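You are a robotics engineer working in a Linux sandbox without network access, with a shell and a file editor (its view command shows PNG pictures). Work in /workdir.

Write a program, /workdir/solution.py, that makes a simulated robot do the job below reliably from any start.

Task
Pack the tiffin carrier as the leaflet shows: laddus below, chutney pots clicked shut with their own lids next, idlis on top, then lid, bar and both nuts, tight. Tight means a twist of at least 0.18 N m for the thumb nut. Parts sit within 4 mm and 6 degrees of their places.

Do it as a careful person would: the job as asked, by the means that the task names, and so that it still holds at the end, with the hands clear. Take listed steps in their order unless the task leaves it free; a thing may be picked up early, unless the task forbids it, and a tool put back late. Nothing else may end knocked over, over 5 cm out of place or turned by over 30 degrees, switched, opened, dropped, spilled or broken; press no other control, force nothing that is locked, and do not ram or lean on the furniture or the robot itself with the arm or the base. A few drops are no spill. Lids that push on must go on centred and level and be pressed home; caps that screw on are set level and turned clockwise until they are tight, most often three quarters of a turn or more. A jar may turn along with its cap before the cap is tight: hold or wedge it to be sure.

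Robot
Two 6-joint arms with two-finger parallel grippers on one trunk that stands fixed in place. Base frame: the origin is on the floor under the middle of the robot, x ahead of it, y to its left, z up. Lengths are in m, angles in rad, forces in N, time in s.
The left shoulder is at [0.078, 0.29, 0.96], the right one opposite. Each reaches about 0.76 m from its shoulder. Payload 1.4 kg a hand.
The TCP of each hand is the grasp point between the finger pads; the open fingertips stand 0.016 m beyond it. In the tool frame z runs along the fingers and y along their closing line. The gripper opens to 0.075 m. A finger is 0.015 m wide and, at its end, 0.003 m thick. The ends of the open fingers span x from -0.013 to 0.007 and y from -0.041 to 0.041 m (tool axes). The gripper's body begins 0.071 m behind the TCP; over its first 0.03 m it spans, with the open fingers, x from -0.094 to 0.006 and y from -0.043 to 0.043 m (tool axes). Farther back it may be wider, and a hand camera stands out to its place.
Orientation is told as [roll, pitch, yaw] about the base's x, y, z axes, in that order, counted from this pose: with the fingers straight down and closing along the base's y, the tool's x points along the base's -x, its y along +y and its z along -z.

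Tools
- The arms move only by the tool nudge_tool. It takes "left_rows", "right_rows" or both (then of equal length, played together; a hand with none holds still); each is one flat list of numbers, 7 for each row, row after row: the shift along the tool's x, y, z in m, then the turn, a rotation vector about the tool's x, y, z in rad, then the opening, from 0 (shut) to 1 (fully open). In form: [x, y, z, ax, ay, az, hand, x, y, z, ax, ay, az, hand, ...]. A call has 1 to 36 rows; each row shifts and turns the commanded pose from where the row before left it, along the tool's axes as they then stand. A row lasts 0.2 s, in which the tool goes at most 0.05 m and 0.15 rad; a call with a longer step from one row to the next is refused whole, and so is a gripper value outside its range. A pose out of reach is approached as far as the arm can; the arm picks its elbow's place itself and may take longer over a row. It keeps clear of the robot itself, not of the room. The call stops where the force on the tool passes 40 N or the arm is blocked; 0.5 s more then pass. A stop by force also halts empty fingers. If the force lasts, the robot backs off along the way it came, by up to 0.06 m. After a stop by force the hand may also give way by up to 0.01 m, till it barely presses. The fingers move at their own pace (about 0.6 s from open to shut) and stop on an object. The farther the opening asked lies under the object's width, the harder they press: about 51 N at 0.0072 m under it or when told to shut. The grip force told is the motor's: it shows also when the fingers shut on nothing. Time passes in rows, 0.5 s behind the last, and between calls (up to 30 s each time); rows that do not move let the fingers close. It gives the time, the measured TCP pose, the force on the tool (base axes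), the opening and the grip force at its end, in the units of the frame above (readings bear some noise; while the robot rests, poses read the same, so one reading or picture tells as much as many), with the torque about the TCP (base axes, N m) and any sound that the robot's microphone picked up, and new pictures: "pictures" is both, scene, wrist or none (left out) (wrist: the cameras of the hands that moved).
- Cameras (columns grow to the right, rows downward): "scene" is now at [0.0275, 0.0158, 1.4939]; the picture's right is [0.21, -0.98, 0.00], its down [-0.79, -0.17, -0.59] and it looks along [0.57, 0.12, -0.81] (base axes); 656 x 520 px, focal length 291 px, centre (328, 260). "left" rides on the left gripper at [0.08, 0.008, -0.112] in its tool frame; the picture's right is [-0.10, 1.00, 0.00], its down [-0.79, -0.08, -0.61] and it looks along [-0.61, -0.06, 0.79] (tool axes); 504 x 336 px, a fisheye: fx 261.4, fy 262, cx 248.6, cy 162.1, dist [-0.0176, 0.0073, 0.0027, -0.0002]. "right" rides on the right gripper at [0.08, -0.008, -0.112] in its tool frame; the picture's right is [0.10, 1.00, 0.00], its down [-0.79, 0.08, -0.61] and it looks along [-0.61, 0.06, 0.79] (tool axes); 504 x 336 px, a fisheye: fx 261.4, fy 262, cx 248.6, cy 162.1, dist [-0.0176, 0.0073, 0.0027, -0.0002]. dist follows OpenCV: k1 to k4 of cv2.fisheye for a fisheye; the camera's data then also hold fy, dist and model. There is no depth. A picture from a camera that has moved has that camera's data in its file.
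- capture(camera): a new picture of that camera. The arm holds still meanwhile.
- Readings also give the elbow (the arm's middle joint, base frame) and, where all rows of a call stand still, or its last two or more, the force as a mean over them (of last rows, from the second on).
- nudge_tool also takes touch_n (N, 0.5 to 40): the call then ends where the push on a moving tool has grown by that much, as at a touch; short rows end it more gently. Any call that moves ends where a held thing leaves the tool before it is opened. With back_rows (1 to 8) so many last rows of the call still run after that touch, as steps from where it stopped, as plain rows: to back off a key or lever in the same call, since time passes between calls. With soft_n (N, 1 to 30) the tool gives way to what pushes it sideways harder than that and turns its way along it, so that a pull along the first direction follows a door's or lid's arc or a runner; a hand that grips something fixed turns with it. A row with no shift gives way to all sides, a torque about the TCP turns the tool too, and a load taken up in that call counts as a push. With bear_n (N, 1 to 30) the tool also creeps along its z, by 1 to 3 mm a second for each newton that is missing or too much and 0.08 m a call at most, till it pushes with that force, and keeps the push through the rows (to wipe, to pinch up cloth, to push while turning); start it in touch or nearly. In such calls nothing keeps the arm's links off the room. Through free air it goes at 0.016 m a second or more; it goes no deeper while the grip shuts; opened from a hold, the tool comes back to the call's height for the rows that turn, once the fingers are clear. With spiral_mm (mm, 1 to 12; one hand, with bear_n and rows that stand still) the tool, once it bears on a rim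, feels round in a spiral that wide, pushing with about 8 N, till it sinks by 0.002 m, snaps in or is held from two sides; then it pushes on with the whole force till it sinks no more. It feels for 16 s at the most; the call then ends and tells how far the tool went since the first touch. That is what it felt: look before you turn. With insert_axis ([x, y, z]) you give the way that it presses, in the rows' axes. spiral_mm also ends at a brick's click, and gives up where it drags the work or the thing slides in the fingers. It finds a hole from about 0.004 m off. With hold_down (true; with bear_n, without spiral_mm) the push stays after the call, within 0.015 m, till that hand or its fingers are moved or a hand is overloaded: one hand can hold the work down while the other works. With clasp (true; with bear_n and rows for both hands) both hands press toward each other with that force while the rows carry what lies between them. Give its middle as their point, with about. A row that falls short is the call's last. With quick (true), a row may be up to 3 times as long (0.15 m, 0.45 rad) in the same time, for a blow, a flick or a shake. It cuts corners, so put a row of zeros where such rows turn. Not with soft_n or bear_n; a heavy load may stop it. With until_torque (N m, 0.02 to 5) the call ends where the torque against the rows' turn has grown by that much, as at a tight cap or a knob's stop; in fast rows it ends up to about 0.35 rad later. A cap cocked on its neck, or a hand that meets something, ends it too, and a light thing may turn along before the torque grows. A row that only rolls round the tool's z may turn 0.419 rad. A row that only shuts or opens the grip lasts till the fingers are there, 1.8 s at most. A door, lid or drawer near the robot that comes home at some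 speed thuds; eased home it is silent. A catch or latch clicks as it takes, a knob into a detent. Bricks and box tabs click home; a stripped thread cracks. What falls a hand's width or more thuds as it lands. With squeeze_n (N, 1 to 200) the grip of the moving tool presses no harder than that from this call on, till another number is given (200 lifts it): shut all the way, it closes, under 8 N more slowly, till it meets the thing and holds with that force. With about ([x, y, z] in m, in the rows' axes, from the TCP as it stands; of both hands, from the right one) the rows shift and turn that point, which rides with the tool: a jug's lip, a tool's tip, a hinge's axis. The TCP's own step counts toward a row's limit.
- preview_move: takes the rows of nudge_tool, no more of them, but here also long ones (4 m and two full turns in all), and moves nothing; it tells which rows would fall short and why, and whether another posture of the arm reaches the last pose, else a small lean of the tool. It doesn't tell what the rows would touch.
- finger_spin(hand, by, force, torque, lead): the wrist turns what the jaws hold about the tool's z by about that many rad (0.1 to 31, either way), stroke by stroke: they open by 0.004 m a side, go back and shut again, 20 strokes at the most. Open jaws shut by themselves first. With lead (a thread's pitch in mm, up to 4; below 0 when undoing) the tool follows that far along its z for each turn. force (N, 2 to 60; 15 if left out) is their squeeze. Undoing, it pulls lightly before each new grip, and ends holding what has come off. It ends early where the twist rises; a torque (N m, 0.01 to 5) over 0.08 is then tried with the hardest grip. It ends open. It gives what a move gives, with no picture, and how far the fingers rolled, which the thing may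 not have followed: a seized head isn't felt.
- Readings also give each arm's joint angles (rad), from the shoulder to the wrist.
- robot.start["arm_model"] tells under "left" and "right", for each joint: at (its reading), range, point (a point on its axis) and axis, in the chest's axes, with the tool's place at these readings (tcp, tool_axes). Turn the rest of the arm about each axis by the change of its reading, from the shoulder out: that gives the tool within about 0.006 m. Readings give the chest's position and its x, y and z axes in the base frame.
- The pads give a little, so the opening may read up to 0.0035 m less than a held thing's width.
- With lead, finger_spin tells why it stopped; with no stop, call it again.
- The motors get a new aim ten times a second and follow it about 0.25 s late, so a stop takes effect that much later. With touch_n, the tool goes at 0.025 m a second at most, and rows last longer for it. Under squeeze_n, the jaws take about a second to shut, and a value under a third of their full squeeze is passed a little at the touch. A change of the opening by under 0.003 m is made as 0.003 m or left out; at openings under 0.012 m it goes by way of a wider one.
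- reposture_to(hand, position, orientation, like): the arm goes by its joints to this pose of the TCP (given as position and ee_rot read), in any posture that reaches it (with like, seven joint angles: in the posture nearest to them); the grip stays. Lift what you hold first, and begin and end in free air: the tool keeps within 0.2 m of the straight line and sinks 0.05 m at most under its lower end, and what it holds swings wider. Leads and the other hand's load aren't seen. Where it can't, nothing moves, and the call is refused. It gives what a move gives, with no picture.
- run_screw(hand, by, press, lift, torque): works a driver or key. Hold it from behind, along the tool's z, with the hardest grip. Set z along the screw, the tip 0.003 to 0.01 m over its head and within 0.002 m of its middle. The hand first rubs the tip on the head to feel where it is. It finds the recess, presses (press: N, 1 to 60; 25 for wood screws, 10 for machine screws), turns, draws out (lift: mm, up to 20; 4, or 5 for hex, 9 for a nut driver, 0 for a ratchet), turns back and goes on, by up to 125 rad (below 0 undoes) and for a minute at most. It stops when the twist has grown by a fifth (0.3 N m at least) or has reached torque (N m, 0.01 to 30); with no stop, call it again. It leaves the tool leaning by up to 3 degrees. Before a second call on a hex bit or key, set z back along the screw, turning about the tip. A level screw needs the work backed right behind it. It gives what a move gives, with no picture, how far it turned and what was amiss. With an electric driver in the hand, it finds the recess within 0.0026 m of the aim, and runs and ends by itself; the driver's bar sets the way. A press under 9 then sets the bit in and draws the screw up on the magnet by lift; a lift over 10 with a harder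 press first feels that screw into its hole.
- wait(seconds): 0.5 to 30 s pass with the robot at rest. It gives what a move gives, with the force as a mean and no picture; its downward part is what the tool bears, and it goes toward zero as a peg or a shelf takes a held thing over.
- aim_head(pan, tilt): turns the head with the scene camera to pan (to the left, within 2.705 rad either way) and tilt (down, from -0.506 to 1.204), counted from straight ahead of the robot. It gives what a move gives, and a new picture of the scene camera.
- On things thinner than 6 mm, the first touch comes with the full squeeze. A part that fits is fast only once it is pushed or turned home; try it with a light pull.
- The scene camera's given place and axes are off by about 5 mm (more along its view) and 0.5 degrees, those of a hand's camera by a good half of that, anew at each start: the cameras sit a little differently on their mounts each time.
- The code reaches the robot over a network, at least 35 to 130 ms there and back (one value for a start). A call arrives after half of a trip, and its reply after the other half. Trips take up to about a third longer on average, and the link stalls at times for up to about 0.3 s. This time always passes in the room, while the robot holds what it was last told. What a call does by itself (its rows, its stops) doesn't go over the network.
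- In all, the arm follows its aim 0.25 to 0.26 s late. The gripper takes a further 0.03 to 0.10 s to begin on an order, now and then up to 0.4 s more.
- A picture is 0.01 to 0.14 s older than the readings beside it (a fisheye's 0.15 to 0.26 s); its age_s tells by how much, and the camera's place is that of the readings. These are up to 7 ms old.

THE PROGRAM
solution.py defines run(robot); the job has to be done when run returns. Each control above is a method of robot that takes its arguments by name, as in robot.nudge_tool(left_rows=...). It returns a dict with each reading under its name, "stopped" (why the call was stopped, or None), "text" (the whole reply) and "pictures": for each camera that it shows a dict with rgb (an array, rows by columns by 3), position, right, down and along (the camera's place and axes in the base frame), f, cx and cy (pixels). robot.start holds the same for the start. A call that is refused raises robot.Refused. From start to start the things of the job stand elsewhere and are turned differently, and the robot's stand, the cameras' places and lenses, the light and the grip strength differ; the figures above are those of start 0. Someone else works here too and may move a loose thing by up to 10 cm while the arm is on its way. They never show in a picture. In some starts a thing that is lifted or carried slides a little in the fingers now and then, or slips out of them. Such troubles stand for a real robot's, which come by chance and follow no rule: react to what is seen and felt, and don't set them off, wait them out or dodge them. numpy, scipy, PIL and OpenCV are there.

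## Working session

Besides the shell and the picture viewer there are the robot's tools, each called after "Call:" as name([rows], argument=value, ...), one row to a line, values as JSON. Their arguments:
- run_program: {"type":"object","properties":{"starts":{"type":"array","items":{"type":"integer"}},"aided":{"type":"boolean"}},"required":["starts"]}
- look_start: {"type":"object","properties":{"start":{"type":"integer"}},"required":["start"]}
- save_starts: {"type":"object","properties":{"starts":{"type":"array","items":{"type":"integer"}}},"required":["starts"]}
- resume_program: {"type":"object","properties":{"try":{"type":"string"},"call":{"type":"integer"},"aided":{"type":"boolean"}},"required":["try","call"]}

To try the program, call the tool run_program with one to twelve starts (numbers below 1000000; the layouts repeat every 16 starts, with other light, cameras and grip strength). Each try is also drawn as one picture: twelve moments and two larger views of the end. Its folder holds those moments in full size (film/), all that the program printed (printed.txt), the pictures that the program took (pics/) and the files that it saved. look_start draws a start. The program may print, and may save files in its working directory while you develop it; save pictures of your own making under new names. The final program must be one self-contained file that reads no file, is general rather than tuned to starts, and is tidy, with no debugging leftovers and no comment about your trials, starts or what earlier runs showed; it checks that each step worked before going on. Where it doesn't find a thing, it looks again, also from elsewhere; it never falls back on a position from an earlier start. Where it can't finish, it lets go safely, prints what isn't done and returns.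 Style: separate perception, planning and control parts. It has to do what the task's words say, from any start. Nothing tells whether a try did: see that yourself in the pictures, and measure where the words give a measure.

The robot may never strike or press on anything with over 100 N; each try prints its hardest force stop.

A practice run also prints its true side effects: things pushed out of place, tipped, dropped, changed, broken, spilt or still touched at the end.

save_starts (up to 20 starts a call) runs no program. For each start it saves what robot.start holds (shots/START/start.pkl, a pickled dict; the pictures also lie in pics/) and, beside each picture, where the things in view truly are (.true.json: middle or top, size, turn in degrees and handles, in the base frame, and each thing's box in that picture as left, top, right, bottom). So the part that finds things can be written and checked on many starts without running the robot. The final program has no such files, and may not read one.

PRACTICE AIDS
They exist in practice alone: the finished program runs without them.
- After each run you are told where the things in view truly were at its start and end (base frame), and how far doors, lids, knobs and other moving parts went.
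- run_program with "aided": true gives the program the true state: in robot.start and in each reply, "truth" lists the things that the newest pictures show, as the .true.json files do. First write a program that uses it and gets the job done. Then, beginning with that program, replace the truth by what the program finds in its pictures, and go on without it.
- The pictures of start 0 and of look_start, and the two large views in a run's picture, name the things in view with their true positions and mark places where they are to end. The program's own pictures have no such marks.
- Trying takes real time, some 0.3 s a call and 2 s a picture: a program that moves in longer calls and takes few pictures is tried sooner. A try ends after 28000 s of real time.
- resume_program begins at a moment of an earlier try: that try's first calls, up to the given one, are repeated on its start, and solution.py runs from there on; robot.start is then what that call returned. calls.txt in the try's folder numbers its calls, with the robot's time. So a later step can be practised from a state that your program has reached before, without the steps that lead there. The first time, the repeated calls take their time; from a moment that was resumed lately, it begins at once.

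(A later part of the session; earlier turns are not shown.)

Call:
run_program(starts=[2,3,4,5,7,8], aided=true)

```text
start 2: the program ran to its end; ended at 1051 s after 506 calls; force stops 0; side effects: none; picture: runs/017_start2/film.png
truly, at the start (base frame, m): tiffin frame middle [0.47, 0.076, 0.831], turned 45.0 degrees; divided tin middle [0.424, 0.318, 0.768], turned -50.0 degrees; pot tin middle [0.576, 0.462, 0.768], turned -40.0 degrees; divided tin middle [0.576, 0.318, 0.768], turned -48.0 degrees; tiffin lid middle [0.424, 0.462, 0.753], turned -42.0 degrees; laddu middle [0.382, -0.149, 0.763], turned -81.0 degrees; idli middle [0.454, -0.137, 0.755], turned -81.0 degrees; laddu middle [0.393, -0.22, 0.763], turned -81.0 degrees; idli middle [0.483, -0.22, 0.755], turned -85.0 degrees; laddu middle [0.405, -0.291, 0.763], turned -81.0 degrees; idli middle [0.477, -0.279, 0.755], turned -81.0 degrees; laddu middle [0.417, -0.362, 0.763], turned -81.0 degrees; idli middle [0.489, -0.35, 0.755], turned -81.0 degrees; chutney pot middle [0.526, -0.125, 0.757], turned -81.0 degrees; chutney pot middle [0.561, -0.339, 0.757], turned -81.0 degrees; carrying bar middle [0.607, -0.171, 0.772], turned -81.0 degrees
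truly, at the end (base frame, m): tiffin frame middle [0.37, -0.02, 0.831], turned -47.0 degrees; divided tin middle [0.37, -0.019, 0.773], turned -47.0 degrees; pot tin middle [0.37, -0.019, 0.818], turned -47.0 degrees; divided tin middle [0.371, -0.019, 0.863], turned -47.0 degrees; tiffin lid middle [0.37, -0.02, 0.893], turned -48.0 degrees; carrying bar middle [0.371, -0.019, 0.919], turned -47.0 degrees; thumb nut middle [0.635, -0.283, 0.753], turned -81.0 degrees; thumb nut middle [0.625, -0.335, 0.753], turned -81.0 degrees; purple parts tray middle [0.508, -0.238, 0.748], turned -81.0 degrees; purple parts tray middle [0.5, 0.39, 0.748], turned -90.0 degrees
[298] click False
[330] click False
[431] the right hand did not get hold of the idli
frame [370. -20.] -47.0| tin(-1,1,z9,y0) tin(-1,1,z54,y0) tin(-0,1,z99,y0) lid(0,0,z144,y-1) laddu(-23,-21,z15) idli(23,-23,z105) laddu(-29,24,z12,t7) idli(-23,23,z105) laddu(22,23,z14,t1) idli(25,22,z105) laddu(22,-20,z15,t1) idli(-24,-21,z105) pot(-28,1,z60) pot(27,1,z60) bar(-0,1,z151,y0)
calls 506 clock 1051.3 real 1144 cpu 60

start 3: the program ran to its end; ended at 1166 s after 588 calls; force stops 0; side effects: none; picture: runs/017_start3/film.png
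truly, at the start (base frame, m): tiffin frame middle [0.578, -0.034, 0.831], turned 155.0 degrees; divided tin middle [0.449, 0.213, 0.768], turned -51.0 degrees; pot tin middle [0.605, 0.353, 0.768], turned -41.0 degrees; divided tin middle [0.601, 0.209, 0.768], turned -49.0 degrees; tiffin lid middle [0.453, 0.357, 0.753], turned -43.0 degrees; laddu middle [0.369, -0.208, 0.763], turned -89.0 degrees; idli middle [0.442, -0.207, 0.755], turned -89.0 degrees; laddu middle [0.37, -0.28, 0.763], turned -89.0 degrees; idli middle [0.436, -0.27, 0.755], turned 38.0 degrees; laddu middle [0.372, -0.352, 0.763], turned -89.0 degrees; idli middle [0.445, -0.351, 0.755], turned -89.0 degrees; laddu middle [0.373, -0.424, 0.763], turned -89.0 degrees; idli middle [0.446, -0.423, 0.755], turned -89.0 degrees; chutney pot middle [0.515, -0.206, 0.757], turned -89.0 degrees; chutney pot middle [0.519, -0.422, 0.757], turned -89.0 degrees; carrying bar middle [0.589, -0.262, 0.772], turned -89.0 degrees
truly, at the end (base frame, m): tiffin frame middle [0.367, -0.059, 0.831], turned 126.0 degrees; divided tin middle [0.368, -0.059, 0.773], turned -54.0 degrees; pot tin middle [0.368, -0.059, 0.818], turned -54.0 degrees; divided tin middle [0.368, -0.058, 0.863], turned -54.0 degrees; tiffin lid middle [0.367, -0.059, 0.893], turned -55.0 degrees; carrying bar middle [0.367, -0.059, 0.919], turned -55.0 degrees; thumb nut middle [0.6, -0.377, 0.753], turned -89.0 degrees; thumb nut middle [0.583, -0.428, 0.753], turned -89.0 degrees; purple parts tray middle [0.481, -0.314, 0.748], turned -89.0 degrees; purple parts tray middle [0.527, 0.283, 0.748], turned -91.0 degrees
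[353] click False
[386] click False
frame [367. -59.] 126.0| tin(-1,-1,z9,y0) tin(-1,-1,z54,y0) tin(0,-1,z99,y0) lid(0,0,z144,y-1) laddu(23,22,z13,t5) idli(-22,22,z105) laddu(25,-27,z14,t2) idli(-22,-20,z99,t25) laddu(-24,-22,z14,t1) idli(21,-21,z105) pot(27,-1,z60) pot(-28,-2,z60) bar(0,0,z151,y-1) lid(27,-1,z81) lid(-28,-2,z81)
calls 588 clock 1165.5 real 1307 cpu 68

start 4: the program ran to its end; ended at 857 s after 397 calls; force stops 0; side effects: ti idli is still touched; picture: runs/017_start4/film.png
truly, at the start (base frame, m): tiffin frame middle [0.505, 0.0, 0.831], turned -128.0 degrees; divided tin middle [0.451, 0.237, 0.768], turned -42.0 degrees; pot tin middle [0.582, 0.4, 0.768], turned -32.0 degrees; divided tin middle [0.602, 0.258, 0.768], turned -40.0 degrees; tiffin lid middle [0.431, 0.379, 0.753], turned -34.0 degrees; laddu middle [0.395, -0.169, 0.763], turned -96.0 degrees; idli middle [0.467, -0.177, 0.755], turned -96.0 degrees; laddu middle [0.388, -0.241, 0.763], turned -96.0 degrees; idli middle [0.445, -0.248, 0.755], turned 40.0 degrees; laddu middle [0.381, -0.313, 0.763], turned -96.0 degrees; idli middle [0.453, -0.32, 0.755], turned -96.0 degrees; laddu middle [0.373, -0.384, 0.763], turned -96.0 degrees; idli middle [0.446, -0.392, 0.755], turned -96.0 degrees; chutney pot middle [0.54, -0.184, 0.757], turned -96.0 degrees; chutney pot middle [0.519, -0.399, 0.757], turned -96.0 degrees; carrying bar middle [0.607, -0.249, 0.772], turned -96.0 degrees
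truly, at the end (base frame, m): tiffin frame middle [0.374, -0.047, 0.831], turned -47.0 degrees; divided tin middle [0.374, -0.047, 0.773], turned -47.0 degrees; pot tin middle [0.374, -0.047, 0.818], turned -48.0 degrees; divided tin middle [0.373, -0.047, 0.863], turned -48.0 degrees; tiffin lid middle [0.431, 0.379, 0.753], turned -34.0 degrees; idli middle [0.467, -0.177, 0.755], turned -96.0 degrees; idli middle [0.445, -0.248, 0.792], turned 40.0 degrees; idli middle [0.453, -0.32, 0.755], turned -96.0 degrees; idli middle [0.446, -0.392, 0.755], turned -96.0 degrees; carrying bar middle [0.607, -0.249, 0.772], turned -96.0 degrees; thumb nut middle [0.605, -0.364, 0.753], turned -96.0 degrees; thumb nut middle [0.582, -0.412, 0.753], turned -96.0 degrees; purple parts tray middle [0.494, -0.288, 0.748], turned -96.0 degrees
[109] the left hand finds no clear way
[155] the laddu has been moved
[250] the green pot has been moved
[324] click False
[360] click False
[397] the right hand cannot reach that far
[397] the right hand cannot reach that far
[397] the right hand cannot reach that far
[397] the right hand cannot reach that far
[397] the right hand cannot reach that far
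.above(goal.lift)), 0.02)
    ~~~~~~~^^^^^^^^^^^^^^^^^^^^^^^^^^^^^^^^^^^^^^^^^^^^
  File "/workdir/dev/allcode.py", line 1741, in go
    self.follow(self.planner.timed(self.name, self.planner.route(self.name, goal, opening), opening, pace))
                                              ~~~~~~~~~~~~~~~~~~^^^^^^^^^^^^^^^^^^^^^^^^^^
  File "/workdir/dev/allcode.py", line 1440, in route
    raise Setback(f"the {hand} hand cannot reach that far")
allcode.Setback: the right hand cannot reach that far

calls 397 clock 857.2 real 900 cpu 55

start 5: the program ran to its end; ended at 1141 s after 578 calls; force stops 0; side effects: none; picture: runs/017_start5/film.png
truly, at the start (base frame, m): tiffin frame middle [0.497, 0.016, 0.831], turned 149.0 degrees; divided tin middle [0.414, 0.25, 0.768], turned -54.0 degrees; pot tin middle [0.576, 0.382, 0.768], turned -44.0 degrees; divided tin middle [0.565, 0.239, 0.768], turned -52.0 degrees; tiffin lid middle [0.424, 0.393, 0.753], turned -46.0 degrees; laddu middle [0.375, -0.194, 0.763], turned -80.0 degrees; idli middle [0.447, -0.182, 0.755], turned -80.0 degrees; laddu middle [0.388, -0.265, 0.763], turned -80.0 degrees; idli middle [0.463, -0.24, 0.755], turned 15.0 degrees; laddu middle [0.4, -0.336, 0.763], turned -80.0 degrees; idli middle [0.457, -0.317, 0.755], turned 105.0 degrees; laddu middle [0.412, -0.407, 0.763], turned -80.0 degrees; idli middle [0.484, -0.395, 0.755], turned -80.0 degrees; chutney pot middle [0.519, -0.17, 0.757], turned -80.0 degrees; chutney pot middle [0.556, -0.382, 0.757], turned -80.0 degrees; carrying bar middle [0.601, -0.214, 0.772], turned -80.0 degrees
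truly, at the end (base frame, m): tiffin frame middle [0.371, -0.056, 0.831], turned 127.0 degrees; divided tin middle [0.372, -0.056, 0.773], turned -53.0 degrees; pot tin middle [0.372, -0.057, 0.818], turned -53.0 degrees; divided tin middle [0.372, -0.056, 0.863], turned -53.0 degrees; tiffin lid middle [0.372, -0.056, 0.893], turned -53.0 degrees; carrying bar middle [0.371, -0.056, 0.919], turned -53.0 degrees; thumb nut middle [0.629, -0.326, 0.753], turned -80.0 degrees; thumb nut middle [0.62, -0.379, 0.753], turned -80.0 degrees; purple parts tray middle [0.502, -0.282, 0.748], turned -80.0 degrees
[250] the right hand was stopped: stopped in row 7 (right hand): the held thing left the tool; the commanded pose is now the measured one
[335] click False
[367] click False
frame [371. -56.] 127.0| tin(-1,-1,z9,y0) tin(-1,-0,z54,y0) tin(-1,-1,z99,y0) lid(-1,-1,z144,y0) laddu(23,22,z14,t1) idli(21,23,z105) laddu(24,-25,z12,t8) idli(22,-23,z105) laddu(-23,-24,z14,t2) idli(-20,-20,z99,t23) laddu(-24,23,z14,t1) idli(-25,23,z105) pot(26,0,z60) pot(-28,-0,z60) bar(0,0,z151,y0)
calls 578 clock 1140.7 real 1257 cpu 65

start 7: the program ran to its end; ended at 1054 s after 491 calls; force stops 0; side effects: none; picture: runs/017_start7/film.png
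truly, at the start (base frame, m): tiffin frame middle [0.482, 0.057, 0.831], turned -87.0 degrees; divided tin middle [0.434, 0.372, 0.768], turned -58.0 degrees; pot tin middle [0.604, 0.494, 0.768], turned -48.0 degrees; divided tin middle [0.585, 0.352, 0.768], turned -56.0 degrees; tiffin lid middle [0.454, 0.515, 0.753], turned -50.0 degrees; laddu middle [0.39, -0.106, 0.763], turned -93.0 degrees; idli middle [0.463, -0.109, 0.755], turned -93.0 degrees; laddu middle [0.387, -0.178, 0.763], turned -93.0 degrees; idli middle [0.459, -0.181, 0.755], turned -93.0 degrees; laddu middle [0.383, -0.25, 0.763], turned -93.0 degrees; idli middle [0.457, -0.271, 0.755], turned 85.0 degrees; laddu middle [0.38, -0.322, 0.763], turned -93.0 degrees; idli middle [0.453, -0.325, 0.755], turned -93.0 degrees; chutney pot middle [0.536, -0.113, 0.757], turned -93.0 degrees; chutney pot middle [0.526, -0.328, 0.757], turned -93.0 degrees; carrying bar middle [0.606, -0.174, 0.772], turned -93.0 degrees
truly, at the end (base frame, m): tiffin frame middle [0.362, 0.04, 0.831], turned -39.0 degrees; divided tin middle [0.363, 0.04, 0.773], turned -39.0 degrees; pot tin middle [0.363, 0.04, 0.818], turned -39.0 degrees; divided tin middle [0.363, 0.041, 0.863], turned -39.0 degrees; tiffin lid middle [0.454, 0.515, 0.753], turned -50.0 degrees; idli middle [0.463, -0.109, 0.755], turned -93.0 degrees; idli middle [0.397, 0.044, 0.856], turned -26.0 degrees; idli middle [0.359, 0.073, 0.856], turned -44.0 degrees; idli middle [0.366, 0.008, 0.856], turned -87.0 degrees; carrying bar middle [0.606, -0.174, 0.772], turned -93.0 degrees; thumb nut middle [0.61, -0.289, 0.753], turned -93.0 degrees; thumb nut middle [0.589, -0.338, 0.753], turned -93.0 degrees; purple parts tray middle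 [0.495, -0.219, 0.748], turned -93.0 degrees
[289] click False
[331] click False
[371] the right hand did not get hold of the idli
[448] the right hand did not get hold of the idli
[458] the right hand did not get hold of the idli
[468] the right hand did not get hold of the idli
[479] the right hand did not get hold of the idli
[491] the right hand did not get hold of the idli
workdir/dev/allcode.py", line 2015, in fetch
    self.pick(hand, *self.planner.best_hold(hand.name, things, goals)[1:])
    ~~~~~~~~~^^^^^^^^^^^^^^^^^^^^^^^^^^^^^^^^^^^^^^^^^^^^^^^^^^^^^^^^^^^^^
  File "/workdir/dev/allcode.py", line 2008, in pick
    hand.shut_on(thing, hold)
    ~~~~~~~~~~~~^^^^^^^^^^^^^
  File "/workdir/dev/allcode.py", line 1813, in shut_on
    raise Setback(f"the {self.name} hand did not get hold of the {thing}")
allcode.Setback: the right hand did not get hold of the idli

calls 491 clock 1054.2 real 1074 cpu 55

start 8: the program ran to its end; ended at 1097 s after 530 calls; force stops 0; side effects: none; picture: runs/017_start8/film.png
truly, at the start (base frame, m): tiffin frame middle [0.57, 0.011, 0.831], turned -111.0 degrees; divided tin middle [0.441, 0.267, 0.768], turned -52.0 degrees; pot tin middle [0.597, 0.406, 0.768], turned -42.0 degrees; divided tin middle [0.593, 0.262, 0.768], turned -50.0 degrees; tiffin lid middle [0.445, 0.411, 0.753], turned -44.0 degrees; laddu middle [0.41, -0.155, 0.763], turned -95.0 degrees; idli middle [0.482, -0.161, 0.755], turned -95.0 degrees; laddu middle [0.404, -0.227, 0.763], turned -95.0 degrees; idli middle [0.476, -0.233, 0.755], turned -95.0 degrees; laddu middle [0.398, -0.298, 0.763], turned -95.0 degrees; idli middle [0.47, -0.305, 0.755], turned -95.0 degrees; laddu middle [0.391, -0.37, 0.763],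 turned -95.0 degrees; idli middle [0.464, -0.376, 0.755], turned -95.0 degrees; chutney pot middle [0.555, -0.167, 0.757], turned -95.0 degrees; chutney pot middle [0.537, -0.382, 0.757], turned -95.0 degrees; carrying bar middle [0.623, -0.231, 0.772], turned -95.0 degrees
truly, at the end (base frame, m): tiffin frame middle [0.373, -0.026, 0.831], turned -54.0 degrees; divided tin middle [0.374, -0.025, 0.773], turned -54.0 degrees; pot tin middle [0.374, -0.026, 0.818], turned -54.0 degrees; divided tin middle [0.374, -0.025, 0.863], turned -54.0 degrees; tiffin lid middle [0.373, -0.025, 0.893], turned -55.0 degrees; carrying bar middle [0.373, -0.025, 0.919], turned -54.0 degrees; thumb nut middle [0.622, -0.346, 0.753], turned -95.0 degrees; purple parts tray middle [0.51, -0.272, 0.748], turned -95.0 degrees
[134] the laddu has been moved
[303] click False
[340] click False
frame [373. -26.] -54.0| tin(-0,1,z9,y0) tin(1,1,z54,y0) tin(-0,1,z99,y0) lid(-1,1,z144,y-1) laddu(23,-21,z15,t1) idli(-22,-21,z105) laddu(-22,-21,z15,t1) idli(-24,22,z105) laddu(24,20,z12,t8) idli(23,24,z105) laddu(-24,28,z15) idli(23,-21,z105) pot(-26,2,z60) pot(27,1,z60) bar(-1,1,z151,y0)
calls 530 clock 1097.2 real 1242 cpu 64
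```

```bash
cd /workdir && wc -l src/*.py dev/*.py && cat src/a_geometry.py
```

```text
   159 src/a_geometry.py
   213 src/b_arm.py
   289 src/c_parts.py
   239 src/d_picture.py
   396 src/e_world.py
   272 src/f_plan.py
   272 src/g_control.py
   110 src/h_job.py
   147 src/i_steps.py
   144 src/j_pack.py
  2241 dev/allcode.py
    41 dev/base0.py
    74 dev/base1.py
    45 dev/base2.py
    86 dev/cal1.py
    34 dev/cal2.py
    33 dev/cal3.py
    22 dev/cam0.py
    17 dev/col.py
    76 dev/dims.py
    80 dev/edge0.py
    29 dev/ex1.py
    51 dev/ex2.py
    45 dev/ex3.py
    22 dev/fake.py
    60 dev/feas.py
    22 dev/fing.py
    21 dev/handview.py
    73 dev/harness.py
    31 dev/kin0.py
     8 dev/lay.py
    31 dev/lib.py
    16 dev/mont.py
     9 dev/ov.py
    20 dev/oz.py
    39 dev/pnp1.py
    16 dev/q.py
     8 dev/q2.py
    15 dev/rect.py
    45 dev/replay.py
    18 dev/seq.py
    16 dev/stiff.py
     8 dev/sub.py
    33 dev/synth.py
    31 dev/t1.py
    16 dev/t2.py
    11 dev/t3.py
    18 dev/t4.py
    21 dev/trial.py
    12 dev/zoom.py
  5735 total
import cv2
import numpy as np
from scipy import ndimage
from scipy.spatial.transform import Rotation


class Setback(Exception):
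    """Something did not go as planned; the step may be tried again."""


class Stopped(Setback):
    """The robot ended a move early."""


# =====================================================================================
# Geometry helpers. A pose is a 4 x 4 matrix; lengths are in m, angles in rad.
# =====================================================================================

EX, EY, EZ = np.eye(3)
FINGERS_DOWN = np.diag([-1.0, 1.0, -1.0])


def unit(v):
    v = np.asarray(v, float)
    return v / (np.linalg.norm(v, axis=-1, keepdims=True) + 1e-12)


def wrap(angle, period=2 * np.pi):
    return (angle + period / 2) % period - period / 2


def heading(angle):
    angle = np.asarray(angle, float)
    return np.stack([np.cos(angle), np.sin(angle), np.zeros_like(angle)], -1)


def bearing(v):
    return float(np.arctan2(v[1], v[0]))


def skew(v):
    return np.array([[0.0, -v[2], v[1]], [v[2], 0.0, -v[0]], [-v[1], v[0], 0.0]])


def turn(vector):
    """Rotation matrix of a rotation vector."""
    return cv2.Rodrigues(np.asarray(vector, float).reshape(3, 1))[0]


def turn_vector(R):
    """Rotation vector of a rotation matrix."""
    s = np.array([R[2, 1] - R[1, 2], R[0, 2] - R[2, 0], R[1, 0] - R[0, 1]]) / 2
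    sine, cosine = np.linalg.norm(s), (R[0, 0] + R[1, 1] + R[2, 2] - 1) / 2
    if cosine < -0.9:
        return Rotation.from_matrix(R).as_rotvec()
    return s * (np.arctan2(sine, cosine) / sine) if sine > 1e-9 else s


def orthonormal(M):
    U, _, V = np.linalg.svd(M)
    return U @ V


def pose(R=None, p=None):
    T = np.eye(4)
    if R is not None:
        T[:3, :3] = R
    if p is not None:
        T[:3, 3] = p
    return T


def flat_pose(x, y, z, yaw=0.0):
    return pose(turn(EZ * yaw), (x, y, z))


def inverse(T):
    return pose(T[:3, :3].T, -T[:3, :3].T @ T[:3, 3])


def apply(T, points):
    return np.asarray(points, float) @ T[:3, :3].T + T[:3, 3]


def shifted(T, by):
    return pose(T[:3, :3], T[:3, 3] + by)


def yaw_of(T):
    return bearing(T[:3, 0])


def lean_of(T):
    return float(np.arccos(np.clip(T[2, 2], -1, 1)))


def small_move(x):
    """Pose of a small move, given as shift and rotation vector."""
    return pose(turn(x[3:6]), x[:3])


def move_of(T):
    return np.r_[T[:3, 3], turn_vector(T[:3, :3])]


def adjoint(T):
    """Carries a small move from the frame T into its parent frame."""
    A = np.zeros((6, 6))
    A[:3, :3] = A[3:, 3:] = T[:3, :3]
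    A[:3, 3:] = skew(T[:3, 3]) @ T[:3, :3]
    return A


def blend(A, B, t):
    return pose(A[:3, :3] @ turn(t * turn_vector(A[:3, :3].T @ B[:3, :3])), A[:3, 3] + t * (B[:3, 3] - A[:3, 3]))


def gap(A, B):
    """Distance and angle between two poses."""
    return (float(np.linalg.norm(A[:3, 3] - B[:3, 3])),
            float(np.linalg.norm(turn_vector(A[:3, :3].T @ B[:3, :3]))))


def turned_about(T, point, vector):
    R = turn(vector)
    return pose(R, point - R @ point) @ T


def about(axis, angles):
    """Stack of rotations about one of the coordinate axes."""
    angles = np.asarray(angles, float)
    R = np.zeros(angles.shape + (3, 3))
    i, j = (axis + 1) % 3, (axis + 2) % 3
    R[..., axis, axis] = 1
    R[..., i, i] = R[..., j, j] = np.cos(angles)
    R[..., j, i] = np.sin(angles)
    R[..., i, j] = -R[..., j, i]
    return R


def hand_pose(c):
    """Hand poses from rows of x, y, z, roll, pitch, yaw; at zero angles the fingers point down."""
    c = np.asarray(c, float)
    T = np.zeros(c.shape[:-1] + (4, 4))
    T[..., :3, :3] = about(2, c[..., 5]) @ about(1, c[..., 4]) @ about(0, c[..., 3]) @ FINGERS_DOWN
    T[..., :3, 3] = c[..., :3]
    T[..., 3, 3] = 1
    return T


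def hand_coordinates(T):
    return np.r_[T[:3, 3], Rotation.from_matrix(T[:3, :3] @ FINGERS_DOWN).as_euler("xyz")]


def grid(*axes):
    """All combinations of the given values, one in each row."""
    return np.stack(np.meshgrid(*axes, indexing="ij"), -1).reshape(-1, len(axes)).astype(float)
```

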